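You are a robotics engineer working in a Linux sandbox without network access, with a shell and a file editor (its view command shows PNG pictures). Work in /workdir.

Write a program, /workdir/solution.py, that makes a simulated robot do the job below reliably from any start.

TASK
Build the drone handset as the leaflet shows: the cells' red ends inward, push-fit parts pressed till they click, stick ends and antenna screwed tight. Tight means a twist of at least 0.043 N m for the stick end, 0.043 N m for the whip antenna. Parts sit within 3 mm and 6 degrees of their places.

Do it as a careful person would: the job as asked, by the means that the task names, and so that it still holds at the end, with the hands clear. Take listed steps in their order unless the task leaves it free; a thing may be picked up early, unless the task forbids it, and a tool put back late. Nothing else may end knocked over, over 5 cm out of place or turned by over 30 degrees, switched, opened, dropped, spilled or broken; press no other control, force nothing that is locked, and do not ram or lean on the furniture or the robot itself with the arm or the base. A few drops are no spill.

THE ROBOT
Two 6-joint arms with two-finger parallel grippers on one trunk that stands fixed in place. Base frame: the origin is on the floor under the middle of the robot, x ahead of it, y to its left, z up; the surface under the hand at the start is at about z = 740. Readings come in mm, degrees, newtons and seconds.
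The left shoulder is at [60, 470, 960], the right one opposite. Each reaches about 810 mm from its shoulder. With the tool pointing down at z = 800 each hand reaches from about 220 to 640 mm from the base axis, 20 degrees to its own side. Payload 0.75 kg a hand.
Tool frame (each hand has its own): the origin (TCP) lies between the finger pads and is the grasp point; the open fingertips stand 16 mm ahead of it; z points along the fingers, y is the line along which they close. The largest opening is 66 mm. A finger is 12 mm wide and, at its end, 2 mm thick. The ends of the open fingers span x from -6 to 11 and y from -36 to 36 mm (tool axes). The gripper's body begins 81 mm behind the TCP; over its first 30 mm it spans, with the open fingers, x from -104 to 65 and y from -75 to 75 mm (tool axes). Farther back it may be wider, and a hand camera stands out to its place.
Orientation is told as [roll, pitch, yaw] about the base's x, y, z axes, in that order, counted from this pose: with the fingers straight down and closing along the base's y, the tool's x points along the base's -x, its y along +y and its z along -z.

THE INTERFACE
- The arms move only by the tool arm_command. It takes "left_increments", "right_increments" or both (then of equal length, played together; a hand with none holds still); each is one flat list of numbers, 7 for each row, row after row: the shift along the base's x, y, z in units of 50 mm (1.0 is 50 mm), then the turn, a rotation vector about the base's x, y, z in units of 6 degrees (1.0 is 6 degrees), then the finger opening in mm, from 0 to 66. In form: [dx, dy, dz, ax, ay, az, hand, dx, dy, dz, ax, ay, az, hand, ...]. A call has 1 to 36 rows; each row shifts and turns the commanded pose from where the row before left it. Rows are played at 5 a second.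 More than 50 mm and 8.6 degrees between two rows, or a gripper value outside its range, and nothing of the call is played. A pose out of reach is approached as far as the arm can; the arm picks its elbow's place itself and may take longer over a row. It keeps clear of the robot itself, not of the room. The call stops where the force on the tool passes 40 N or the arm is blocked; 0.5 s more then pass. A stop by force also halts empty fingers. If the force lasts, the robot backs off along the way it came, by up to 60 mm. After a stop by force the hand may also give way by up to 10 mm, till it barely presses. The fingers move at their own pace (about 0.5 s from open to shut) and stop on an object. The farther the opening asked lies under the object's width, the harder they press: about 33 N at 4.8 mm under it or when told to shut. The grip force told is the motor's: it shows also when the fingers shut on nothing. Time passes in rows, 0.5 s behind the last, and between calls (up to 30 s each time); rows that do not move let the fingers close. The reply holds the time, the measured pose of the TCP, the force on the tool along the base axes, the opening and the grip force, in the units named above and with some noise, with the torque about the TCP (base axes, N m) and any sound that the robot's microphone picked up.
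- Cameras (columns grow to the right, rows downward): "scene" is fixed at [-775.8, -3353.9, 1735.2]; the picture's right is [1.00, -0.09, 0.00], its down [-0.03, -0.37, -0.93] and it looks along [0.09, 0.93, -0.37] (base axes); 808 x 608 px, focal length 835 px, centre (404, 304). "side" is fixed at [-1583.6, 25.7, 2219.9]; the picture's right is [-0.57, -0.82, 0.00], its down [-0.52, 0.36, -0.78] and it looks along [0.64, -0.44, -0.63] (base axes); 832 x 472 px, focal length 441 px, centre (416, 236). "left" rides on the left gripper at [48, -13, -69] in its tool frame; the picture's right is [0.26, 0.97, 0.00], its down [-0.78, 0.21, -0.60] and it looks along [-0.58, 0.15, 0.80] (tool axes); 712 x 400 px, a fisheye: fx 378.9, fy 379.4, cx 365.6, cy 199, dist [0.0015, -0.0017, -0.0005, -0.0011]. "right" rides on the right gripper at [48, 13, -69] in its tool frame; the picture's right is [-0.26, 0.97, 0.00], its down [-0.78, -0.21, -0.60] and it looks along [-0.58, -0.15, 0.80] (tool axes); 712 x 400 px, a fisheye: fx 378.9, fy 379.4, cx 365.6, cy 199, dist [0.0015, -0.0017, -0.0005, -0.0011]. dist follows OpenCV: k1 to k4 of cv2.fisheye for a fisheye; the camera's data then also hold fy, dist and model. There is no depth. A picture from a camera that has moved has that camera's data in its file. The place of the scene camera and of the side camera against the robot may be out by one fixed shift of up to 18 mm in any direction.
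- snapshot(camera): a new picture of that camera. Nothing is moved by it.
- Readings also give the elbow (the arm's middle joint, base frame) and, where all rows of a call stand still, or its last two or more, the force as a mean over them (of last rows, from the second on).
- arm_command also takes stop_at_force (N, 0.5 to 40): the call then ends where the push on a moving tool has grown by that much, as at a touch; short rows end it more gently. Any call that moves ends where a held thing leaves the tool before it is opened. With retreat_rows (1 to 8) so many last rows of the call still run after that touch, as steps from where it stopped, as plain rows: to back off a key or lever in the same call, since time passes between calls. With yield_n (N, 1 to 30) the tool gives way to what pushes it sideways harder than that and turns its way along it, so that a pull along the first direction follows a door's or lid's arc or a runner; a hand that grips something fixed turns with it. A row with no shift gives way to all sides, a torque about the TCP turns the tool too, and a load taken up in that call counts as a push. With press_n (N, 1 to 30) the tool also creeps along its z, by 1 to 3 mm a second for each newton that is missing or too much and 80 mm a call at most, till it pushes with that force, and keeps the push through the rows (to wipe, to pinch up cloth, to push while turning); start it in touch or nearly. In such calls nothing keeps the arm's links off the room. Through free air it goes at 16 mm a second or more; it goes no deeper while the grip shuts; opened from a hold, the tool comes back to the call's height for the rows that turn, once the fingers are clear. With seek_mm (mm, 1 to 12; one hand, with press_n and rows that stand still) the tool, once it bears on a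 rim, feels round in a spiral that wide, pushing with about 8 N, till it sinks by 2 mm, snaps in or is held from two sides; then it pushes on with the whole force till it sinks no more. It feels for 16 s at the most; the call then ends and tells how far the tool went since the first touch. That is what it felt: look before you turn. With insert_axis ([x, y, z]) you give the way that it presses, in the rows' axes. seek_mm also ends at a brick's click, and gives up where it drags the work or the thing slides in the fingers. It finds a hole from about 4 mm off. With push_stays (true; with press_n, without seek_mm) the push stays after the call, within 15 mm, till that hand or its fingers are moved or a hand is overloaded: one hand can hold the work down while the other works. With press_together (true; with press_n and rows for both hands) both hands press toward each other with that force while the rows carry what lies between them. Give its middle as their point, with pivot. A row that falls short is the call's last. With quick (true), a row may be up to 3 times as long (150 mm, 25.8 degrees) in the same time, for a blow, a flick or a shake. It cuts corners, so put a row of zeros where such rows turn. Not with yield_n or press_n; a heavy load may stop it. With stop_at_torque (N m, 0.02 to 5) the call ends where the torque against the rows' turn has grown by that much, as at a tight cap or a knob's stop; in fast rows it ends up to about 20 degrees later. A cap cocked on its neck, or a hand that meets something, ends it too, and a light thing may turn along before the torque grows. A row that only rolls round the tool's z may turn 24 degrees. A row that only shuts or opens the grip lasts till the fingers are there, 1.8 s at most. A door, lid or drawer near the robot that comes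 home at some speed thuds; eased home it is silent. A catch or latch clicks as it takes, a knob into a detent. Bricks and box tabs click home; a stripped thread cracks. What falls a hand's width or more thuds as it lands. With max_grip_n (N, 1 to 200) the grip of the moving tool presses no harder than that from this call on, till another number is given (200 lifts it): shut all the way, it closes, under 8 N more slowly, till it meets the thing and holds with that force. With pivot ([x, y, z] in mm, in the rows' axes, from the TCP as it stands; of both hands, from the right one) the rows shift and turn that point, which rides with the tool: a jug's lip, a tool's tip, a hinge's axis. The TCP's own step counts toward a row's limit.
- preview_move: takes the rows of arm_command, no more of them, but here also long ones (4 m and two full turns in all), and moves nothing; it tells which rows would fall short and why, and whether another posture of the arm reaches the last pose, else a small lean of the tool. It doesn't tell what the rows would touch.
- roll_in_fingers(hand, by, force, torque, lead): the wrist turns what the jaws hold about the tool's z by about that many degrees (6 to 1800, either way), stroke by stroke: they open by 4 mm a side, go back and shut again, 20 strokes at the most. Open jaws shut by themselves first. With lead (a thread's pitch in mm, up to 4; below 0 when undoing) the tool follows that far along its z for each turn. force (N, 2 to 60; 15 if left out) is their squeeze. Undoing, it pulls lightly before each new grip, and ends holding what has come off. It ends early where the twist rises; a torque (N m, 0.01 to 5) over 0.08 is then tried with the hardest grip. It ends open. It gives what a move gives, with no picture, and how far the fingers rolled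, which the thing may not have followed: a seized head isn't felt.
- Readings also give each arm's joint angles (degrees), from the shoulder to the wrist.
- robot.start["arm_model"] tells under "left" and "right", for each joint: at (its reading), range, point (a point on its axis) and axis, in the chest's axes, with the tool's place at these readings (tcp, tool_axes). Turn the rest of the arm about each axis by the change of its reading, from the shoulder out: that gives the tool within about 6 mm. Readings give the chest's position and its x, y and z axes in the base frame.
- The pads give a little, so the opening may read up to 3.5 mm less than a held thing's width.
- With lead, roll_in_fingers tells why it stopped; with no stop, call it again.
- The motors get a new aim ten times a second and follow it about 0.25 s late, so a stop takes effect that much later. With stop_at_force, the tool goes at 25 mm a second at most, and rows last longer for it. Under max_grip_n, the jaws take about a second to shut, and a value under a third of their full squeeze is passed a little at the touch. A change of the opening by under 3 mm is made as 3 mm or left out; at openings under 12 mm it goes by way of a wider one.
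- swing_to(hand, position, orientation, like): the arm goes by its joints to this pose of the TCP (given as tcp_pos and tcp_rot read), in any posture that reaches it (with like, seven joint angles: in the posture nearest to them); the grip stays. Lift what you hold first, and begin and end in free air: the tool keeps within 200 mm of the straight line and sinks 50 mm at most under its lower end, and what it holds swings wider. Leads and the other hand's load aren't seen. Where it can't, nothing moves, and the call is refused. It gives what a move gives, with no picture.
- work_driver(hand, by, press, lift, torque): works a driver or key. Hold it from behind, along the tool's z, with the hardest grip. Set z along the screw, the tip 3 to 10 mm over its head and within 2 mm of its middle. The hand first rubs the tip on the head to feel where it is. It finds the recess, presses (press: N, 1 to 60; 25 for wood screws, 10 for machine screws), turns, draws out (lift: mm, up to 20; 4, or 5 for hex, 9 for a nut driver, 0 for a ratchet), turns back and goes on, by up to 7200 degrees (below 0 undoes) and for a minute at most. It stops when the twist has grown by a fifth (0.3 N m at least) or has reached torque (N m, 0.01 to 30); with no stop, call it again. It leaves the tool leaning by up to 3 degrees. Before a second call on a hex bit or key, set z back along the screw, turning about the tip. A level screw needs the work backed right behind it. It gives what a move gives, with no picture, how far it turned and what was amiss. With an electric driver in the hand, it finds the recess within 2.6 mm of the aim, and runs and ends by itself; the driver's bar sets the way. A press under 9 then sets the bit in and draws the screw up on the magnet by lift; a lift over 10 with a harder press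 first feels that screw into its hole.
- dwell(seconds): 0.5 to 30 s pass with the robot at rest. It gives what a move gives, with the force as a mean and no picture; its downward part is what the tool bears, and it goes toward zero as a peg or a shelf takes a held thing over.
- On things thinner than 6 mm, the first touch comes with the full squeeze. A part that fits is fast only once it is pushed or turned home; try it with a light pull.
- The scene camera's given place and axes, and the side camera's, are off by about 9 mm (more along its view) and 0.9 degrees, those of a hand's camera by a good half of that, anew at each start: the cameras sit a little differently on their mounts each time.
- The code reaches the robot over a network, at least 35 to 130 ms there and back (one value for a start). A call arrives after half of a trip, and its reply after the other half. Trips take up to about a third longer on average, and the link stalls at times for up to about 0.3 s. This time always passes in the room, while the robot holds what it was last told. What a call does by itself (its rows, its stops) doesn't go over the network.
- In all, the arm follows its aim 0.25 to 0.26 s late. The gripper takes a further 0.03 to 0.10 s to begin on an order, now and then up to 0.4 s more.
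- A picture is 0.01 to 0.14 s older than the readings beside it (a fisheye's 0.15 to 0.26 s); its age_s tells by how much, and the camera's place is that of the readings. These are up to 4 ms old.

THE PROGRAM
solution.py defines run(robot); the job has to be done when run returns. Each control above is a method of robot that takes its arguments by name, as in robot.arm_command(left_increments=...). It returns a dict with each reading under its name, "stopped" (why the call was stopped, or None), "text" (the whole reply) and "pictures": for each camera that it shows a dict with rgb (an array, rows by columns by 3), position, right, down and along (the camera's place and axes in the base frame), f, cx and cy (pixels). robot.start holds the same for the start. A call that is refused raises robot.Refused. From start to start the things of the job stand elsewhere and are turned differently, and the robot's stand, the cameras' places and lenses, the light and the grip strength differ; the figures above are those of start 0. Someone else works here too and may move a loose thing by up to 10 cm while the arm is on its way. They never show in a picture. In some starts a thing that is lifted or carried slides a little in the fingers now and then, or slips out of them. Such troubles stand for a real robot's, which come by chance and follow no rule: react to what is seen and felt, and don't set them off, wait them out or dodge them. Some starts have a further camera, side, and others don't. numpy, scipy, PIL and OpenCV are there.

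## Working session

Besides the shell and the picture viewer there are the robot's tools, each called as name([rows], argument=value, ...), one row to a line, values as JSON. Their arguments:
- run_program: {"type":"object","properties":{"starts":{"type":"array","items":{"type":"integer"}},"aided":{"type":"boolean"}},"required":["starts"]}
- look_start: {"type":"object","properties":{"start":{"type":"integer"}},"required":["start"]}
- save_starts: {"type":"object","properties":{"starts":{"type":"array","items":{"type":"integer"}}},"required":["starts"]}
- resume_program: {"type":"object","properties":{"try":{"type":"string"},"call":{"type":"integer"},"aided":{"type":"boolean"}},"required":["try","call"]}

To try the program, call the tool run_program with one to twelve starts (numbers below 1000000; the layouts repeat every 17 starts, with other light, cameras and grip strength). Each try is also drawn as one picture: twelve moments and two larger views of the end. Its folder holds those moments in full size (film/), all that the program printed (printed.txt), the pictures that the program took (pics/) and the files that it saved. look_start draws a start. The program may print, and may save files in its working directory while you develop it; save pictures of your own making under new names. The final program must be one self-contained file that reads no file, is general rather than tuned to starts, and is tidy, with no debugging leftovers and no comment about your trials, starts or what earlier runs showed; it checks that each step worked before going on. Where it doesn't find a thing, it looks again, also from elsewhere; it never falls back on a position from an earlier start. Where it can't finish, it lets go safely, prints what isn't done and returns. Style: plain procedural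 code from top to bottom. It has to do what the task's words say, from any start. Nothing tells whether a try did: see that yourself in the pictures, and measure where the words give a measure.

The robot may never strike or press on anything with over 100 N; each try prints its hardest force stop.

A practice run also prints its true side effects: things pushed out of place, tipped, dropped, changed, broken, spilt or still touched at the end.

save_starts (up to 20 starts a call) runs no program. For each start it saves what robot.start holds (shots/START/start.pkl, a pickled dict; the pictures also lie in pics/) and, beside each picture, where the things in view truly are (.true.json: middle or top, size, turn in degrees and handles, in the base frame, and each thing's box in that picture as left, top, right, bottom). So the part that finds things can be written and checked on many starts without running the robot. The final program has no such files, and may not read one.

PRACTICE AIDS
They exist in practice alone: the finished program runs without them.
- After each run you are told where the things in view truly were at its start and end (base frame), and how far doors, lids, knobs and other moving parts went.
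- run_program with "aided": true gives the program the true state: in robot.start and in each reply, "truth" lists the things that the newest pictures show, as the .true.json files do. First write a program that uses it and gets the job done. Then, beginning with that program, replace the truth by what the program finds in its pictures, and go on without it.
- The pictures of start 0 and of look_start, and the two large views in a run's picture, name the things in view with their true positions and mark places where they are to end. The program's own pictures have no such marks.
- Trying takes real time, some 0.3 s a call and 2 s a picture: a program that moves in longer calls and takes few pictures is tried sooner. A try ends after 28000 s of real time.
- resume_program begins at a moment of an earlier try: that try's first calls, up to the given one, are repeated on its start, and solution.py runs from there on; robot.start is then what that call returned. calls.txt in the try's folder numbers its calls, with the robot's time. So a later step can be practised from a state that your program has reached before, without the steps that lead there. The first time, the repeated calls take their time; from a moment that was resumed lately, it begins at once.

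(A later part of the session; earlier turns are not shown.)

```bash
cd /workdir && cat src/25_parts.py src/30_vision.py
```

```text
# ---------------------------------------------------------------- the kinds of parts and their seats

def describe(hue, area, symmetry, middle, widths, tip, ups=(Z,), spare=()):
    """A kind of part.

    hue, area: the colour patch that gives it away; symmetry: how often it repeats round its z (0 for round);
    middle: where it is gripped; widths: its width there along x and y; tip: how high over its foot the fingers end
    when it is fitted; ups: the directions that may point up when it lies on the table; spare: further holds, each as
    point, closing direction and width, that will do for carrying it.
    """
    axes = [(turn(degrees * Z) @ X, widths[0]) for degrees in range(0, 180, 15)] if not symmetry else zip((X, Y), widths)
    holds = [Record(point=np.array(middle, float), axis=axis, width=width, cost=0) for axis, width in axes if width]
    holds += [Record(point=np.array(point, float), axis=axis, width=width, cost=45 if axis is Z or width < 5 else 25)
              for point, axis, width in spare]
    return Record(hue=hue, area=area, symmetry=symmetry, middle=holds[0].point, holds=holds, tip=tip, ups=ups)


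KINDS = {
    "front shell": describe("white", 17000, 1, (0, 24, 26), (14.4, 24), 21.5),
    "gimbal": describe("dark", 2600, 4, (0, 0, 16), (45.8, 45.8), 11,
                       spare=[((0, 0, 42), turn(degrees * Z) @ X, 4.4) for degrees in range(0, 180, 30)]),
    "main board": describe("green", 2800, 1, (0, 0, 7), (43.9, None), 3),
    "display": describe("blue", 600, 2, (0, 0, 12), (38, 26.1), 6),
    "radio module": describe("grey", 650, 2, (0, 0, 6), (28, 24), 4.7),
    "fan": describe("dark", 550, 4, (0, 0, 5), (22.6, 22.6), 2.5),
    "cell": describe("green", 950, 1, (0, 0, 9), (None, 17.6), 4, spare=[((x, 0, 9), Y, 17.6) for x in (-16, 16)]),
    "speaker": describe("dark", 420, 0, (0, 0, 6), (26, 26), 5),
    "switch": describe("yellow", 400, 4, (0, 0, 15), (13.7, 13.7), 11.5, (X, Z),
                       [((0, 0, z), axis, width) for z, width in ((6, 13.7), (33, 6.2)) for axis in (X, Y)]
                       + [((0, 0, 23.7), Z, 47.5)]),
    "knob": describe("blue", 330, 0, (0, 0, 8), (17, 17), 4, (Z, X)),
    "stick end": describe("red", 280, 0, (0, 0, 10), (12.8, 12.8), 7, (X, Z), [((0, 0, 10), Z, 19.9)]),
    "antenna": describe("dark", 450, 0, (0, 0, 30), (10.9, 10.9), 24, (Z, X)),
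}
BORED = {"stick end": (19.9, 4.6), "knob": (14.3, 6.2)}


def seat(kind, x, y, z, rim, joint="lies", yaw=0, hover=None, thread=0):
    """A place in the back shell.

    rim: how far above it the part has to find its way in; joint: whether it lies, clicks or screws there; hover: how
    far above it the part is lined up; thread: about how far the part turns till it is tight.
    """
    return Record(kind=kind, pose=frame((x, y, z), yaw * Z), rim=rim, joint=joint, hover=hover or rim + 5, thread=thread)


SEATS = ([seat("main board", 0, 6, FLOOR, 7.6),
          seat("display", 0, -10, FLOOR + 8.1, 3.3, "clicks"),
          seat("radio module", 0, 24.8, FLOOR + 8.1, 3.3, "clicks"),
          seat("fan", 0, 24.8, FLOOR + 18.1, 3.6, "clicks"),
          seat("cell", 53, -48, 11, 14, yaw=180), seat("cell", -53, -48, 11, 14),
          seat("speaker", 0, -50, FLOOR, 4)]
         + [seat("switch", x, 52, FLOOR, 8.7, "clicks") for x in (74, 49, -49, -74)]
         + [seat("gimbal", x, 3, FLOOR, 6.9) for x in (55, -55)]
         + [seat("front shell", 0, 0, 18.1, 9.5, "clicks", hover=22)]
         + [seat("knob", x, 54, 36, 9.1, "clicks") for x in (24, -24)]
         + [seat("stick end", x, 3, FLOOR + 37, 9.5, "screws", thread=2160) for x in (55, -55)]
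         + [seat("antenna", 0, 57, 38.8, 6.8, "screws", thread=1260)])


def middle_of(part):
    return apply(part.pose, KINDS[part.kind].middle)


def upper_side(pose):
    """The axis of a part, in its own frame, that points up most nearly."""
    return max(np.vstack([np.eye(3), -np.eye(3)]), key=lambda axis: pose[2, :3] @ axis)


def laid_down(kind, pose, up):
    """This pose of a part, turned about its middle till `up` points up, and let down onto the table."""
    now = pose[:3, :3] @ up
    axis = np.cross(now, Z)
    rotation = turn(unit(axis if norm(axis) > 1e-6 else X) * angle(now, Z)) @ pose[:3, :3]
    place = apply(pose, KINDS[kind].middle) - rotation @ KINDS[kind].middle
    return frame((*place[:2], world.table - (MODELS[kind].points @ up).min()), rotation)


def levelled(pose):
    """The pose that stands flat on the table at this one's place and heading."""
    return frame((*pose[:2, 3], world.table), heading(pose[:, 0]) * Z)


def turned(part, degrees):
    """The part's pose turned about the plumb line through its middle."""
    return frame(middle_of(part), degrees * Z) @ frame(-middle_of(part)) @ part.pose
# ---------------------------------------------------------------- pictures

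WIDTH, HEIGHT = 712, 400


def project(points):
    """Pixels of points given in a hand camera's frame."""
    radius = np.hypot(points[..., 0], points[..., 1]) + 1e-9
    theta = np.arctan2(radius, points[..., 2])
    stretch = theta * np.polyval(world.lens.bend, theta * theta) / radius
    return points[..., :2] * stretch[..., None] * world.lens.focal + world.lens.centre


def rays(pixels):
    """Unit directions of pixels in a hand camera's frame."""
    plane = (pixels - world.lens.centre) / world.lens.focal
    theta = radius = norm(plane, axis=-1) + 1e-9
    for _ in range(3):
        theta = radius / np.polyval(world.lens.bend, theta * theta)
    return np.concatenate([plane * (np.sin(theta) / radius)[..., None], np.cos(theta)[..., None]], -1)


def sample(image, pixels):
    """Values of an image at a two-dimensional array of pixels."""
    return cv2.remap(image, pixels.astype(np.float32), None, cv2.INTER_CUBIC, borderMode=cv2.BORDER_REPLICATE)


def silhouette(solids, in_camera, grow=0):
    """Mask of the pixels that these solids cover."""
    mask = np.zeros((HEIGHT, WIDTH), np.uint8)
    for solid in solids:
        points = np.concatenate([solid.starts + (solid.ends - solid.starts) * share for share in (0, 0.25, 0.5, 0.75)])
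        points = apply(in_camera, points)
        if points[:, 2].min() > 0:
            cv2.fillConvexPoly(mask, cv2.convexHull(project(points).round().astype(np.int32)), 1)
    return cv2.dilate(mask, np.ones((2 * grow + 1, 2 * grow + 1))) > 0


def camera_pose(view):
    return true_pose(view.hand, view.joints) @ arms[view.hand].mount


def take_view(hand):
    """A picture from a hand camera, with its colours scaled so that the table always looks the same."""
    arm = arms[hand]
    picture = world.robot.snapshot(camera=hand)["pictures"][hand]
    view = Record(hand=hand, joints=arm.joints, gap=arm.gap)
    view.free = ~silhouette(finger_solids(view.gap), inv(arm.mount), 5)
    image = cv2.GaussianBlur(np.asarray(picture["rgb"], np.float32) / 255, (0, 0), 0.6)
    colours = image[::4, ::4][view.free[::4, ::4]] + 0.01
    tints = np.log(colours[:, [0, 2]] / colours[:, [1]])
    bright = colours[:, 1] > 0.6 * np.percentile(colours[:, 1], 75)
    if arm.table_colour is None:
        arm.table_colour = np.median(colours[bright], axis=0)
    alike = bright & (norm(tints - np.log(arm.table_colour[[0, 2]] / arm.table_colour[1]), axis=1) < 0.09)
    table = np.median(colours[alike], axis=0) if alike.mean() > 0.15 else arm.table_colour
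    view.image = image * (TABLE / table).astype(np.float32)
    view.hues = hues(cv2.GaussianBlur(view.image, (0, 0), 0.8))
    return view


# ---------------------------------------------------------------- fitting models to pictures

def cast(solids, origin, directions):
    """For each ray: the distance to the first solid hit, its index (-1 for none) and the normal there."""
    distance = np.full(len(directions), np.inf)
    which, normal = np.full(len(directions), -1), np.zeros((len(directions), 3))
    for k, solid in enumerate(solids):
        toward = solid.middle - origin
        outside = toward @ toward - solid.radius ** 2
        near = np.nonzero(directions @ toward > np.sqrt(outside))[0] if outside > 0 else np.arange(len(directions))
        if not len(near):
            continue
        slope = directions[near] @ solid.normals.T
        depth = (solid.levels - solid.normals @ origin) / np.where(np.abs(slope) < 1e-9, 1e-9, slope)
        entering = np.where(slope < -1e-9, depth, -np.inf)
        entry, leave = entering.max(1), np.where(slope < -1e-9, np.inf, depth).min(1)
        hit = (entry < leave) & (entry > 0) & (entry < distance[near] + 1e-6)
        distance[near[hit]], which[near[hit]] = entry[hit], k
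        normal[near[hit]] = solid.normals[entering.argmax(1)[hit]]
    return distance, which, normal


def render(view, solids, in_camera, pixels):
    """For each pixel: the distance to the solid seen there, whether that is shiny, and its colour as it is lit."""
    distance, which, normal = cast(solids, inv(in_camera)[:3, 3], rays(pixels) @ in_camera[:3, :3])
    light = np.where(which < 0, 1, 0.5 + 0.5 * np.clip(normal @ (camera_pose(view) @ in_camera)[2, :3], -0.3, 1))
    colours = [solid.colour for solid in solids] + [TABLE]
    return np.c_[distance, np.array([colour == STEEL for colour in colours])[which], np.array(colours)[which] * light[:, None]]


def outline(view, model, in_camera, others=(), hidden=None):
    """The edge points of a model that should show in a view, with their directions and expected colour steps.

    Other solids, given in the base frame, hide edges and lend their colours; edges inside `hidden` are left out.
    """
    facing = np.einsum("nij,nj->ni", model.normals, inv(in_camera)[:3, 3] - model.points) > 0
    index = np.nonzero(np.where(model.smooth, facing[:, 0] != facing[:, 1], facing.any(1)))[0]
    points = apply(in_camera, model.points[index])
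    pixels = project(points)
    keep = (points[:, 2] > 5) & ((pixels > 4) & (pixels < [WIDTH - 5, HEIGHT - 5])).all(1)
    keep[keep] = ~(~view.free if hidden is None else hidden)[tuple(pixels[keep].round().astype(int).T[::-1])]
    index, points, pixels = index[keep], points[keep], pixels[keep]
    along = (project(points + 0.01 * model.tangents[index] @ in_camera[:3, :3].T) - pixels) / 0.01
    across = unit(along[:, ::-1] * [-1, 1])
    probes = np.vstack([pixels + step * across for step in (-0.05, 0.05, -1.2, 1.2)])
    seen = render(view, model.solids, in_camera, probes)
    if others:
        round_about = render(view, others, inv(camera_pose(view)), probes)
        seen = np.where(round_about[:, :1] < seen[:, :1] - 0.5, round_about, seen)
    seen = seen.reshape(4, -1, 5)
    excess, shiny, colour = seen[:2, :, 0] - norm(points, axis=1), seen[2:, :, 1].any(0), seen[..., 2:]
    steps = colour[3] - colour[2]
    keep = ((np.abs(excess) < 1).any(0) & (excess.min(0) > -1)
            & (np.abs(colour[1] - colour[0]).max(1) > 0.04) & (np.abs(steps).max(1) > 0.04))
    contrast = norm(steps, axis=1)
    weights = np.minimum(norm(along, axis=1) * model.lengths[index], 8) / 4 * np.minimum(1, 0.3 + contrast / 0.3)
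    return Record(points=model.points[index][keep], across=across[keep], weights=weights[keep], contrast=contrast[keep],
                  steps=unit(steps)[keep], either_way=(shiny & (contrast < 0.3))[keep])


def edge_candidates(view, edges, in_camera, reach):
    """Up to four likely positions of each edge point along its normal, and their strengths."""
    pixels = project(apply(in_camera, edges.points))
    along = edges.across[:, ::-1] * [1, -1]
    ticks = np.arange(-reach - 1.5, reach + 1.6, 0.5)
    line = pixels[:, None] + ticks[:, None] * edges.across[:, None]
    profile = sum(sample(view.image, line + k * along[:, None]) for k in (-1.3, 0, 1.3)) / 3
    slope = (profile[:, 4:] - profile[:, :-4]) / 2
    size = norm(slope, axis=2)
    matching = np.maximum((slope * edges.steps[:, None]).sum(2), 0) ** 2 / (size + 1e-6)
    response = np.where(edges.either_way[:, None], size, matching)
    before, here, after = response[:, :-2], response[:, 1:-1], response[:, 2:]
    peaks = np.where((here > before) & (here >= after), here, 0)
    best = np.argsort(-peaks, axis=1)[:, :4]
    before, here, after, peaks = (np.take_along_axis(v, best, 1) for v in (before, here, after, peaks))
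    offsets = ticks[3:-3][best] + 0.25 * (before - after) / np.minimum(before - 2 * here + after, -1e-9)
    strengths = peaks ** 2 / (peaks ** 2 + (0.012 + 0.03 * edges.contrast[:, None]) ** 2)
    return (pixels * edges.across).sum(1)[:, None] + np.where(peaks > 0, offsets, 0), strengths


def fit(view, model, in_camera, prior, reaches=(8, 4, 2.5), expected=None, **scene):
    """Moves a model, held to its expected pose by the prior, till its edges lie on those of the picture."""
    expected = in_camera if expected is None else expected
    result = Record(in_camera=in_camera, score=0, length=0, information=np.zeros((6, 6)))
    for reach in reaches:
        edges = outline(view, model, in_camera, **scene)
        if len(edges.points) < 8:
            return Record(in_camera=in_camera, score=0, length=0, information=np.zeros((6, 6)))
        positions, strengths = edge_candidates(view, edges, in_camera, reach)
        finest = max(0.9, model.slack * world.lens.focal[0] / norm(apply(in_camera, edges.points), axis=1).mean())
        for blur in np.geomspace(max(reach / 2, finest), finest, 8 if reach > 5 else 4):
            points = apply(in_camera, edges.points)
            here, *nudged = ((project(points + d) * edges.across).sum(1) for d in [0, *0.01 * in_camera[:3, :3].T])
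            slopes = (np.array(nudged) - here).T / 0.01
            slopes = np.c_[np.radians(np.cross(edges.points, slopes)), slopes]
            misses = positions - here[:, None]
            votes = strengths * np.exp(-misses ** 2 / (2 * blur ** 2))
            trust = edges.weights / (votes.sum(1) + 0.25) / (0.5 + blur) ** 2 / 2
            information = (slopes.T * trust * votes.sum(1)) @ slopes
            pull = slopes.T @ (trust * (votes * misses).sum(1)) - prior @ untwist(inv(expected) @ in_camera)
            in_camera = in_camera @ twist(np.linalg.solve(information + prior, pull))
        result = Record(in_camera=in_camera, score=np.average(votes.max(1), weights=edges.weights),
                        length=edges.weights.sum(), information=information)
    return result


def scan(view, model, poses, span, blur, axes=None, **scene):
    """Slides a model, at each of these poses in the camera, over the table; gives (match, pose), best first."""
    smooth = cv2.GaussianBlur(view.image, (0, 0), blur)
    gradient = np.stack([cv2.Sobel(smooth, -1, 1, 0), cv2.Sobel(smooth, -1, 0, 1)]) / 8
    gradient /= np.sqrt((gradient ** 2).sum((0, 3), keepdims=True) + (0.025 / blur) ** 2)
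    axes = camera_pose(view)[:2, :3] if axes is None else axes
    found = []
    for pose in poses:
        edges = outline(view, model, pose, **scene)
        if len(edges.points) < 8:
            continue
        some = slice(None, None, max(1, len(edges.points) // 200))
        points = apply(pose, edges.points[some])
        step = blur * norm(points.mean(0)) / world.lens.focal[0]
        ticks = np.arange(-np.ceil(span / step), np.ceil(span / step) + 1) * step
        shifts = np.array(list(itertools.product(ticks, ticks))) @ axes
        pixels = project(points[:, None] + shifts).astype(np.float32)
        slope = sum(cv2.remap(gradient[k], pixels, None, cv2.INTER_LINEAR) * edges.across[some, k, None, None]
                    for k in (0, 1))
        response = np.einsum("nkc,nc->nk", slope, edges.steps[some])
        response = np.where(response > 0, 1, -0.3) * response ** 2
        response = np.where(edges.either_way[some, None], 0.6 * (slope ** 2).sum(2), response)
        match = np.average(response, axis=0, weights=edges.weights[some]).astype(np.float32)
        peaks = np.nonzero(match >= cv2.dilate(match.reshape(len(ticks), -1), np.ones((3, 3))).ravel())[0]
        found += [(match[k], shifted(pose, shifts[k])) for k in peaks[np.argsort(-match[peaks])[:2]]]
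    return sorted(found, key=lambda entry: -entry[0])


def search(view, model, poses, span, prior, blur=2.0, tries=3, reaches=(7, 4, 2.5), axes=None, **scene):
    """The best fit among the most promising places that a scan finds."""
    starts = [pose for _, pose in scan(view, model, poses, span, blur, axes, **scene)[:tries]] + poses[:1]
    return max((fit(view, model, pose, prior, reaches, **scene) for pose in starts), key=lambda found: found.score)


def fuse(pose, prior, sightings, doubt):
    """Joins sightings (pose, information) into one pose; `doubt` is the information of each camera's own pose."""
    total, pull = prior.copy(), np.zeros(6)
    for seen, information in sightings:
        information = information @ inv(information + doubt) @ doubt
        total += information
        pull += information @ untwist(inv(pose) @ seen)
    return pose @ twist(np.linalg.solve(total, pull))
```

```bash
cd /workdir && cat src/40_motion.py src/50_calibration.py src/60_survey.py src/65_detect.py
```

```text
# ---------------------------------------------------------------- moving

OPEN = 66.0


def send(hand, rows, **options):
    increments = [float(value) for row in rows for value in row]
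    reply, arm = note(world.robot.arm_command(**{hand + "_increments": increments}, **options)), arms[hand]
    if arm.holding and arm.gap < 0.8:
        release(hand)
        anchor(hand)
        raise Trouble("a part slipped out of the fingers")
    return reply


def anchor(hand, joints=None):
    """Sets the joint command outright, so that the arm rests without pushing where it is, or at these joint angles."""
    arm = arms[hand]
    joints = arm.joints if joints is None else joints
    arm.aim = joints - sag(joints)
    pose = forward(hand, arm.aim)
    orientation = Rotation.from_matrix(pose[:3, :3] @ TOOL_DOWN).as_euler("xyz", degrees=True)
    try:
        note(world.robot.swing_to(hand=hand, position=pose[:3, 3].tolist(), orientation=orientation.tolist(), like=arm.angles))
    except world.robot.Refused as refusal:
        print("The arm's command could not be set:", refusal)


def leverage(hand, point):
    """How far a point of the tool shifts, and how far the tool turns, for one degree of each joint."""
    poses = forward(hand, arms[hand].joints + np.vstack([np.zeros(6), 0.01 * np.eye(6)]))
    return (np.array([apply(pose, point) - apply(poses[0], point) for pose in poses[1:]]).T / 0.01,
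            np.array([untwist(pose @ inv(poses[0]))[:3] for pose in poses[1:]]).T / 0.01)


def drive(hand, aims, speed=35.0, pause=2, **options):
    """Takes the joint command through these aims; tells whether it got there."""
    arm = arms[hand]
    rows = []
    for aim in aims:
        for count in itertools.count(int(np.abs(aim - arm.aim).max() / 9) + 1):
            poses = forward(hand, np.linspace(arm.aim, aim, count + 1))
            steps = np.array([np.r_[(b - a)[:3, 3], untwist(b @ inv(a))[:3]] for a, b in zip(poses, poses[1:])])
            if norm(steps[:, :3], axis=1).max() < speed and norm(steps[:, 3:], axis=1).max() < 8.4:
                break
        rows += [[*step[:3] / 50, *step[3:] / 6, arm.opening] for step in steps]
        arm.aim = aim
    rows += [[0] * 6 + [arm.opening]] * pause
    for first in range(0, len(rows), 36):
        if send(hand, rows[first:first + 36], **options)["stopped"]:
            anchor(hand)
            return False
    return True


def move(hand, *poses, gap=None, **options):
    """Moves the tool through these poses, from each to the next by turning the joints evenly."""
    arm = arms[hand]
    if gap is not None:
        arm.opening = float(np.clip(gap, 0, OPEN))
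    stations = [arm.joints] + [joints_for(hand, pose) for pose in poses]
    leads = [FRICTION * np.clip((end - start) / 0.3, -1, 1) for start, end in zip(stations, stations[1:])]
    aims = [joints - sag(joints) + lead for joints, lead in zip(stations, leads[:1] + leads) if poses]
    return drive(hand, aims if options.get("speed", 35) <= 15 else aims[1:], **options)


def nudge(hand, shift, point=15 * Z):
    """Shifts a point of the tool a little, by the plain shift that friction lets come closest to it.

    Waist, shoulder and elbow each stick or slide, while the wrist follows its command.
    """
    arm = arms[hand]
    slopes, turns = leverage(hand, point)
    follow = -np.linalg.solve(turns[:, 3:], turns[:, :3])
    band, weights = STICTION[:3], np.array([1, 1, 0.6])
    lead = np.clip((arm.aim + sag(arm.joints) - arm.joints)[:3], -band, band)
    choices = []
    for sense in map(np.array, itertools.product((0, -1, 1), repeat=3)):
        low = np.where(sense < 0, -9, np.where(sense > 0, band, -band) - lead)
        high = np.where(sense > 0, 9, np.where(sense < 0, -band, band) - lead)
        moving = slopes[:, :3] * np.abs(sense)
        matrix = np.vstack([(moving + slopes[:, 3:] @ follow) * weights[:, None], 0.3 * np.eye(3), np.diag(0.25 * (sense == 0))])
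        wanted = np.r_[(shift - moving @ (lead - sense * band)) * weights, np.zeros(3), -0.25 * lead * (sense == 0)]
        best = lsq_linear(matrix, wanted, (low, high), method="bvls")
        choices.append((best.cost, best.x))
    step = min(choices, key=lambda choice: choice[0])[1]
    return drive(hand, [arm.aim + np.r_[step, follow @ step]], pause=1)


def hop(hand, shift, yaw, point, rise):
    """Lifts the tool by `rise` and lowers it again, with a point of it shifted; only shoulder and wrist take part."""
    arm, (slopes, turns) = arms[hand], leverage(hand, point)
    step, used = np.zeros(6), [1, 3, 4, 5]
    step[used] = np.linalg.solve(np.vstack([slopes, turns[2]])[:, used], np.r_[shift, yaw])
    up = np.eye(6)[1] / slopes[2, 1]
    lift = up * (rise - 2 * STICTION[1] * slopes[2, 1])
    slack = FRICTION[1] - (arm.aim + sag(arm.joints) - arm.joints)[1]
    aim = arm.aim + step + np.eye(6)[1] * slack * (slack > 0.3)
    way = [aim - step + lift, aim + lift - up * min(0, shift[2]), aim + 3 * up] if rise else []
    return drive(hand, way + [aim], pause=1)


def roll(hand, to):
    """Rolls the wrist alone to this angle."""
    arm = arms[hand]
    count = int(abs(to - arm.aim[5]) / 22) + 1
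    step = forward(hand, arm.aim)[:3, 2] * (to - arm.aim[5]) / count
    arm.aim = np.r_[arm.aim[:5], to]
    if send(hand, [[0, 0, 0, *step / 6, arm.opening]] * count)["stopped"]:
        anchor(hand)


def settle(hand, pose, within, point=15 * Z, tries=4):
    """Nudges the tool till a point of it is where this pose has it, within so much sideways and in height."""
    for _ in range(tries):
        miss = apply(pose, point) - apply(tool_pose(hand), point)
        if norm(miss[:2]) < within[0] and abs(miss[2]) < within[1]:
            return
        if not nudge(hand, miss, point):
            raise Trouble("the arm was stopped")


def hand_points(hand):
    """Points on the gripper and on what it holds, in the tool frame."""
    part = arms[hand].holding
    held = apply(part.in_hand, some_points(part.kind)) if part else np.zeros((0, 3))
    return np.vstack([finger_points(max(arms[hand].gap, arms[hand].opening))[::3], BODY_POINTS, held])


def lifted(hand, pose, rise):
    """A pose that much above this one; drawn in, or else swung up from the shoulder, if it would be out of reach."""
    inward = unit((shoulder(hand) - pose[:3, 3]) * [1, 1, 0])
    choices = [shifted(pose, max(0, rise) * Z + back * inward) for back in range(0, 30, 5)]
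    swing = np.degrees(max(0, rise) / norm((shoulder(hand) - pose[:3, 3])[:2]))
    swung = true_pose(hand, joints_for(hand, pose) - [0, swing, 0, 0, 0, 0])
    return next((choice for choice in choices if reachable(hand, choice)), swung)


def route(hand, goal):
    """Two poses, over the tool and over the goal, between which the hand clears everything on the table."""
    points, ends = hand_points(hand), np.array([tool_pose(hand), goal])
    heights = widened(height_map(), 12) if world.clutter is not None else np.full(MAP_SIZE, TALLEST + 10)
    lowest = (points @ ends[:, 2, :3].T + ends[:, 2, 3]).min(0) - world.table
    level = 25
    for _ in range(6):
        above = [lifted(hand, pose, level - low) for pose, low in zip(ends, lowest)]
        way = true_pose(hand, np.linspace(*joints_for(hand, np.array(above)), 50))
        lacking = 18 - headroom(heights, way, points).min()
        if lacking < 1:
            break
        level = max(level, lowest.min()) + lacking
    return above


def parking(hand):
    return frame((290, 450 * SIDE[hand], world.table + 230), TOOL_DOWN)


def travel(hand, pose, gap=None, speed=40.0):
    """Goes to a pose over everything on the table, after the other arm has got out of the way."""
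    for other in HANDS:
        if other != hand and norm(tool_pose(other)[:3, 3] - parking(other)[:3, 3]) > 60:
            move(other, *route(other, parking(other)), parking(other), speed=48, pause=0)
    start, world.goal = tool_pose(hand), (hand, pose)
    up, across = route(hand, pose)
    way = [step for step, end in ((up, start), (across, pose)) if norm(step[:3, 3] - end[:3, 3]) > 3]
    if not move(hand, *way, pose, gap=gap, speed=speed) or norm((tool_pose(hand) - pose)[:3, 3]) > 20:
        raise Trouble("the arm was stopped on its way")


def looking(hand, target, distance, azimuth, elevation, roll=0):
    """The tool pose whose camera looks at a point from that far, in that direction, that steeply downward."""
    camera = frame(target, azimuth * Z) @ frame(rotation=(90 + elevation) * Y) @ frame(-distance * Z, (90 + roll) * Z)
    return camera @ inv(arms[hand].mount)


# ---------------------------------------------------------------- calibration

NOMINAL_TABLE = 740.0


def begin(robot):
    """Sets up the records of the two arms and the world from the first readings."""
    picture = robot.start["pictures"]["left"]
    world.robot, world.table, world.clutter, world.parts, world.reserved = robot, NOMINAL_TABLE, None, [], []
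    world.rounds, world.clicks, world.failures, world.doubts, world.goal = 0, 0, [], [], (None, None)
    world.lens = Record(focal=np.array([picture["f"], picture["fy"]]), centre=np.array([picture["cx"], picture["cy"]]),
                        bend=np.r_[np.asarray(picture["dist"])[::-1], 1])
    for hand in HANDS:
        arms[hand] = Record(offsets=np.zeros(6), shift=np.zeros(3), table_colour=None, opening=OPEN, holding=None)
    note(robot.start)
    for hand, arm in arms.items():
        picture = robot.start["pictures"][hand]
        axes = np.array([picture[key] for key in ("right", "down", "along")]).T
        arm.mount = twist(untwist(inv(tool_pose(hand)) @ frame(picture["position"], axes)))
        anchor(hand)


def find_mount(hand):
    """Finds where the camera sits on the gripper, from the outlines of the fingers at two openings."""
    arm = arms[hand]
    nominal, nothing, sightings = inv(arm.mount), np.zeros((HEIGHT, WIDTH), bool), []
    prior = spread(0.5, 6)
    for gap in (OPEN, 24):
        move(hand, gap=gap, pause=4)
        view = take_view(hand)
        model = make_model(finger_solids(view.gap), 1.5, 0)
        starts = [inv(arm.mount)] if sightings else [shifted(nominal, depth * Z) for depth in range(-12, 13, 3)]
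        found = search(view, model, starts, 2 if sightings else 12, prior, 3, 5, (10, 6, 4, 2.5), np.eye(3)[:2],
                       hidden=nothing)
        if found.score < 0.5:
            raise Trouble("the fingers were not recognised in the picture")
        sightings.append((found.in_camera, found.information))
        arm.mount = inv(fuse(nominal, prior, sightings, spread(0.05, 0.05)))
    arm.finger_mount = arm.mount
    arm.opening = OPEN


def adjust(sightings):
    """Finds the joint offsets, camera mounts, table height and shell pose that explain the sightings best.

    The tool's position is taken to read nearly true in a middle posture; each arm is shifted as a whole to that end.
    """
    shell, middle = world.shell, np.array([0, 18, 102, 0, 60, 0.0])
    of_arm = [1.2, 0.4, 0.4, 3, 2, 3, 0.15, 0.15, 0.15, 0.25, 0.25, 0.4, 1.2, 1.2, 1.2]
    scale = np.r_[of_arm, of_arm, 20, 50, 50, 1.5]

    def misses(values):
        for (hand, arm), own in zip(arms.items(), (values * scale)[:30].reshape(2, 15)):
            arm.offsets, arm.mount = own[:6], twist(own[6:12]) @ arm.finger_mount
            arm.shift = own[12:] + (forward(hand, middle) - forward(hand, middle + arm.offsets))[:3, 3]
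        yaw, x, y, z = (values * scale)[30:]
        world.table = NOMINAL_TABLE + z
        world.shell = frame((shell[0, 3] + x, shell[1, 3] + y, world.table), turn(yaw * Z) @ shell[:3, :3])
        seen = np.array([untwist(inv(camera_pose(view) @ found.in_camera) @ world.shell) @ weight
                         for view, found, weight in sightings])
        return seen, 1 / np.sqrt(1 + (seen ** 2).sum(1, keepdims=True) / 16)

    values, each = np.zeros(len(scale)), np.eye(len(scale))
    for step in range(6):
        seen, trust = misses(values)
        trust = trust if step > 1 else 1
        slopes = np.array([((misses(values + 0.01 * one)[0] - seen) * trust).ravel() / 0.01 for one in each]).T
        values -= np.linalg.solve(slopes.T @ slopes + each, slopes.T @ (seen * trust).ravel() + values)
    misses(values)


def sight_shell(view, span, turns):
    """Looks for the bare back shell near where it is expected; gives a sighting for `adjust`, or None."""
    model, camera = MODELS["back shell"], camera_pose(view)
    poses = [inv(camera) @ world.shell @ frame(rotation=degrees * Z) for degrees in turns]
    found = search(view, model, poses, span, spread(4, 15), 3 if span > 10 else 2, 4 if span > 10 else 1, (12, 7, 4))
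    found = fit(view, model, found.in_camera, spread(10, 30), (3, 2.5))
    if found.score < 0.42 or found.length < 150:
        return None
    weight = np.linalg.cholesky(inv(inv(found.information) + inv(spread(0.12, 0.4))))
    return Record(hand=view.hand, joints=view.joints), found, weight


def calibrate(hand, sightings):
    """Looks at the back shell in many postures, and adjusts the calibration after each."""
    count = 0
    for nearest, swing, elevation, roll in ((300, 0, 50, 0), (260, -35, 45, 15), (240, 40, 45, -15), (250, 0, 30, 0),
                                            (200, 0, 72, 0), (200, -80, 55, -15), (200, 80, 55, 15), (200, 130, 65, 0),
                                            (200, -130, 65, 0), (280, 20, 35, 25), (300, -20, 65, -25),
                                            (280, -15, 35, -25)):
        target = world.shell[:3, 3] + 10 * Z
        poses = [looking(hand, target, distance, heading(target - shoulder(hand)) + swing, elevation, roll)
                 for distance in range(nearest, 420, 20)]
        poses = [pose for pose in poses if reachable(hand, pose, 3) and pose[2, 3] > world.table + 105]
        if not poses:
            continue
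        move(hand, poses[0]) if count else travel(hand, poses[0])
        sighting = sight_shell(take_view(hand), 40 if count < 3 else 10, (-4, 0, 4) if count < 3 else (0,))
        if sighting:
            count += 1
            sightings.append(sighting)
            adjust(sightings)
    if count < 2:
        raise Trouble("the back shell was not seen well enough to calibrate the %s arm" % hand)


# ---------------------------------------------------------------- survey

def on_plane(view, pixels, height):
    """Where the rays of these pixels meet the level plane that high above the table."""
    camera = camera_pose(view)
    directions = rays(np.asarray(pixels, float)) @ camera[:3, :3].T
    drop = np.minimum(directions[..., 2:], -0.05)
    return camera[:3, 3] + directions * (world.table + height - camera[2, 3]) / drop


def survey_poses(hand, shift=0):
    """Tool poses from which the camera sees this arm's half of the table."""
    columns = (560, 420, 280, 150, 30) if hand == "left" else (-340, -220, -100, 0)
    poses = []
    for x, distance, elevation, ys in ((320, 270, 74, columns), (470, 270, 70, columns[::-1]), (630, 310, 54, columns)):
        for y in ys:
            target = np.array([x + shift, y + shift, world.table])
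            choices = [looking(hand, target, distance, 0.6 * heading(target - shoulder(hand)) + shift, elevation - less)
                       for less in range(0, 20, 4)]
            poses += [pose for pose in choices if reachable(hand, pose, 2)][:1]
    return poses


def look_round(hand, shift=0):
    """Pictures of this arm's half of the table."""
    views = []
    for pose in survey_poses(hand, shift):
        move(hand, pose, gap=OPEN) if views else travel(hand, pose, OPEN)
        views.append(take_view(hand))
    return views


def look_about(place):
    """Pictures of the table round a place, from three sides."""
    hand, target, views = "left" if place[1] > -40 else "right", np.r_[place[:2], world.table], []
    for swing, elevation in ((40, 60), (0, 70), (-40, 60)):
        poses = [looking(hand, target, distance, heading(target - shoulder(hand)) + swing, elevation - less)
                 for distance in (230, 270, 320, 380) for less in range(0, 36, 6)]
        for pose in [pose for pose in poses if reachable(hand, pose, 2)][:1]:
            travel(hand, pose, OPEN)
            views.append(take_view(hand))
    if not views:
        raise Trouble("a place on the table could not be looked at")
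    return views


def find_shell(views):
    """Finds the back shell as a large grey patch that its model fits; gives a sighting of it, or None."""
    patches = []
    for view in views:
        red, green, blue = cv2.split(cv2.GaussianBlur(view.image, (0, 0), 2))
        grey = view.free & (blue > 0.9 * red) & (blue < 1.5 * red) & (green < 1.3 * red) & (green > 0.1) & (green < 0.55)
        grey = cv2.morphologyEx(grey.astype(np.uint8), cv2.MORPH_CLOSE, np.ones((15, 15)))
        for contour in cv2.findContours(grey, cv2.RETR_EXTERNAL, cv2.CHAIN_APPROX_SIMPLE)[0]:
            centre, sides, slant = cv2.minAreaRect(on_plane(view, contour[:, 0], 15)[:, :2].astype(np.float32))
            patches.append((norm(np.sort(sides) - [140, 184]), centre, slant, view))
    for _, centre, slant, view in sorted(patches, key=lambda patch: patch[0])[:6]:
        world.shell = frame((*centre, world.table), slant * Z)
        sighting = sight_shell(view, 20, [quarter + fine for quarter in range(0, 360, 90) for fine in (-4, 0, 4)])
        if sighting:
            world.shell = levelled(camera_pose(view) @ sighting[1].in_camera)
            return sighting
    return None




# ---------------------------------------------------------------- finding the parts

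HUES = ("red", "green", "blue", "yellow", "dark", "wood", "table", "white", "grey", "other")


def hues(image):
    """The index in HUES of each pixel."""
    red, green, blue = np.moveaxis(np.maximum(image, 0) + 0.03, -1, 0)
    warm, cool, light = np.log(red / green), np.log(blue / green), np.maximum(np.maximum(red, green), blue)
    rules = [(warm > 0.65) & (cool > -0.8) & (cool < 0.4) & (light > 0.2),
             (warm < -0.35) & (cool < -0.1) & (light > 0.17),
             (warm < -0.3) & (light > 0.23),
             (cool < -1.15) & (light > 0.28),
             light < 0.25,
             (cool < -0.32) & (warm > 0.17),
             (cool < -0.125) & (np.abs(warm - 0.09) < 0.1),
             (light > 0.66) & (np.abs(cool) < 0.2),
             (np.abs(warm) < 0.2) & (np.abs(cool) < 0.25)]
    return np.select(rules, range(len(rules)), len(rules)).astype(np.uint8)


def patches(view, kind, covered):
    """Places on the table where a view shows a patch like this kind's, each with how unlike it is."""
    spec, camera = KINDS[kind], camera_pose(view)
    mask = ((view.hues == HUES.index(spec.hue)) & view.free & ~covered).astype(np.uint8)
    mask = cv2.morphologyEx(cv2.morphologyEx(mask, cv2.MORPH_OPEN, np.ones((3, 3))), cv2.MORPH_CLOSE, np.ones((7, 7)))
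    count, labels, stats, centres = cv2.connectedComponentsWithStats(mask)
    cut = set(labels[cv2.erode(np.pad(view.free[1:-1, 1:-1], 1).astype(np.uint8), np.ones((5, 5))) == 0])
    found = []
    for k in range(1, count):
        place = on_plane(view, centres[k], {"antenna": 50, "display": 21}.get(kind, spec.middle[2] * 0.8))
        distance = norm(place - camera[:3, 3])
        unlike = abs(np.log(stats[k, cv2.CC_STAT_AREA] * (distance / world.lens.focal[0]) ** 2 / spec.area))
        if unlike < 1.2 and distance < 480 and 215 < place[0] < 830 and -500 < place[1] < 700:
            found.append((unlike + distance / 400 + (k in cut), place, view))
    return found


def hue_match(view, kind, in_camera):
    """How well the part's own colour fills its outline in a view, and ends there."""
    solids, hue = SOLIDS[kind], HUES.index(KINDS[kind].hue)
    inside, near, wide = (silhouette(solids, in_camera, grow) for grow in (0, 3, 7))
    rows, columns = np.nonzero(inside & view.free)
    if len(rows) < 30:
        return 0
    rows, columns = rows[::len(rows) // 400 + 1], columns[::len(rows) // 400 + 1]
    _, which, _ = cast(solids, inv(in_camera)[:3, 3], rays(np.c_[columns, rows]) @ in_camera[:3, :3])
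    own = np.r_[hues(np.array([GREY if s.colour == STEEL else s.colour for s in solids])) == hue, False][which]
    filled = (view.hues[rows, columns] == hue)[own].sum() / (own.sum() + 1)
    ring = (view.hues == hue)[wide & ~near & view.free]
    return min(1, filled / 0.7) * (1 - ring.sum() / (len(ring) + 1))


def share_in_view(view, kind, pose):
    """The share of a part that lies in the free part of a view."""
    pixels = project(apply(inv(camera_pose(view)) @ pose, MODELS[kind].points[::5])).round().astype(int)
    inside = ((pixels >= 0) & (pixels < [WIDTH, HEIGHT])).all(1)
    return view.free[tuple(pixels[inside].T[::-1])].sum() / len(pixels)


def yaws(kind, up):
    """The turns on the table that make a part look different."""
    symmetry = KINDS[kind].symmetry if abs(up[2]) > 0.9 else 2 if kind in BORED else 1
    return np.arange(0, 360 / symmetry, 8 if kind == "front shell" else 12) if symmetry else [0]


def settle_pose(part):
    """Takes a part to lie flat on the table unless it is clearly seen not to."""
    if part.kind == "cell" or (KINDS[part.kind].symmetry == 0 and abs(part.pose[2, 2]) < 0.7):
        axis, top, middle = (X, Z, 9 * Z) if part.kind == "cell" else (Z, X, 0 * Z)
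        up = part.pose[2, :3]
        roll = np.degrees(np.arctan2(np.cross(top, up) @ axis, top @ up))
        part.pose = part.pose @ frame(middle, roll * axis) @ frame(-middle)
    up = upper_side(part.pose)
    flat = laid_down(part.kind, part.pose, up)
    rise = apply(part.pose, KINDS[part.kind].middle)[2] - apply(flat, KINDS[part.kind].middle)[2]
    part.flat = angle(part.pose[:3, :3] @ up, Z) < 6 and rise < 5
    if part.flat:
        part.pose = flat


def fit_views(kind, start, views, **scene):
    """Fits a part to several views together; gives its pose and the fit in each view."""
    pose, prior = start, spread(5, (4, 4, 3), start)
    for span in (7, 1):
        fits = [search(view, MODELS[kind], [inv(camera_pose(view)) @ pose], span, prior, 1.5, 2, (4, 2.5), **scene)
                for view in views]
        sightings = [(camera_pose(view) @ found.in_camera, found.information) for view, found in zip(views, fits)]
        pose = fuse(start, spread(10, 8), sightings, spread(0.7, 1.2))
    return pose, fits


def confirm(kind, start, views):
    """The part that several views show near a pose, with a merit between 0 and 1."""
    pose, fits = fit_views(kind, start, views)
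    merits = [found.score * hue_match(view, kind, found.in_camera) for view, found in zip(views, fits)]
    merit = np.mean(sorted(merits)[-3:]) * (1 if len(views) > 1 else 0.9)
    return Record(kind=kind, pose=pose, seat=None, places=[], merit=merit)


def examine(kind, place, view, views, up):
    """Fits a kind of part at a place in one view, and checks it in others; gives the part with its merit."""
    model, camera = MODELS[kind], camera_pose(view)
    part = Record(kind=kind, pose=laid_down(kind, frame(place - KINDS[kind].middle), up))
    if kind == "antenna" and up[2] > 0.9:
        part.pose = shifted(part.pose, 10 * Z)
    span = 40 if kind == "front shell" else 14
    found = search(view, model, [inv(camera) @ turned(part, yaw) for yaw in yaws(kind, up)], span,
                   spread((3, 3, 10), (8, 8, 1.5), part.pose), 3 if span > 20 else 2, 4)
    part.pose, part.merit = camera @ found.in_camera, 0
    if found.score * hue_match(view, kind, found.in_camera) < 0.22:
        return part
    shares = [share_in_view(other, kind, part.pose) for other in views]
    distances = [norm(camera_pose(other)[:3, 3] - middle_of(part)) for other in views]
    best = sorted(range(len(views)), key=lambda k: distances[k] / (shares[k] ** 2 + 0.01))[:4]
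    chosen = [views[k] for k in best if shares[k] > 0.5 and distances[k] < 520] or [view]
    part = confirm(kind, part.pose, chosen)
    if up is X and part.merit < 0.62:
        leaning = [shifted(part.pose @ frame(KINDS[kind].middle, lean * Y) @ frame(-KINDS[kind].middle), 2 * Z)
                   for lean in (-20, 20)]
        part = max([part] + [confirm(kind, pose, chosen) for pose in leaning], key=lambda part: part.merit)
    return part


def on_table():
    """The parts that no hand holds; those that are fitted lie where the back shell takes them."""
    for part in world.parts:
        if part.seat is not None:
            part.pose = world.shell @ part.seat
    return [part for part in world.parts if all(part is not arm.holding for arm in arms.values())]


def known_solids(*without):
    """The solids of everything that is known to be on the table, but for these parts, each with its pose."""
    parts = [part for part in on_table() if not any(part is other for other in without)]
    return [(SOLIDS["back shell"], world.shell)] + [(SOLIDS[part.kind], part.pose) for part in parts]


def scenery(place, reach, *without):
    """The known solids round a place, but for those of these parts, in the base frame."""
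    return [solid for solids, pose in known_solids(*without) for solid in moved(solids, pose)
            if norm(solid.middle - place) < reach + solid.radius]


def missing(kind):
    return sum(seat.kind == kind for seat in SEATS) - sum(part.kind == kind for part in world.parts)


def overlaps(part):
    """Whether the middle of a part lies in something that is already known."""
    for solids, pose in known_solids():
        point = apply(inv(pose), middle_of(part))
        if any((solid.normals @ point < solid.levels + 2).all() for solid in solids):
            return True
    return False


def find_parts(views):
    """Adds the parts that these views show and that are not known yet to world.parts, the surest first."""
    covered = [np.any([silhouette(solids, inv(camera_pose(view)) @ pose, 3) for solids, pose in known_solids()], axis=0)
               for view in views]
    tried, candidates = [], []

    def accept(least):
        for part in sorted(candidates, key=lambda part: -part.merit):
            if part.merit > least and missing(part.kind) and not overlaps(part):
                settle_pose(part)
                world.parts.append(part)
                for view, mask in zip(views, covered):
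                    mask |= silhouette(SOLIDS[part.kind], inv(camera_pose(view)) @ part.pose, 3)

    for sweep, least in enumerate((0.5, 0.42, 0.34)):
        for kind in filter(missing, KINDS):
            seeds = sorted((seed for view, mask in zip(views, covered) for seed in patches(view, kind, mask)),
                           key=lambda seed: seed[0])
            for up in KINDS[kind].ups[:sweep + 1]:
                budget, near = 3 + 2 * missing(kind), 50 if kind == "front shell" else 10
                for _, place, view in seeds:
                    if budget and missing(kind) and not any(k == kind and u is up and norm(p - place) < near
                                                            for k, u, p in tried):
                        budget -= 1
                        tried.append((kind, up, place))
                        candidates.append(examine(kind, place, view, views, up))
                        accept(0.64)
        accept(least)
```

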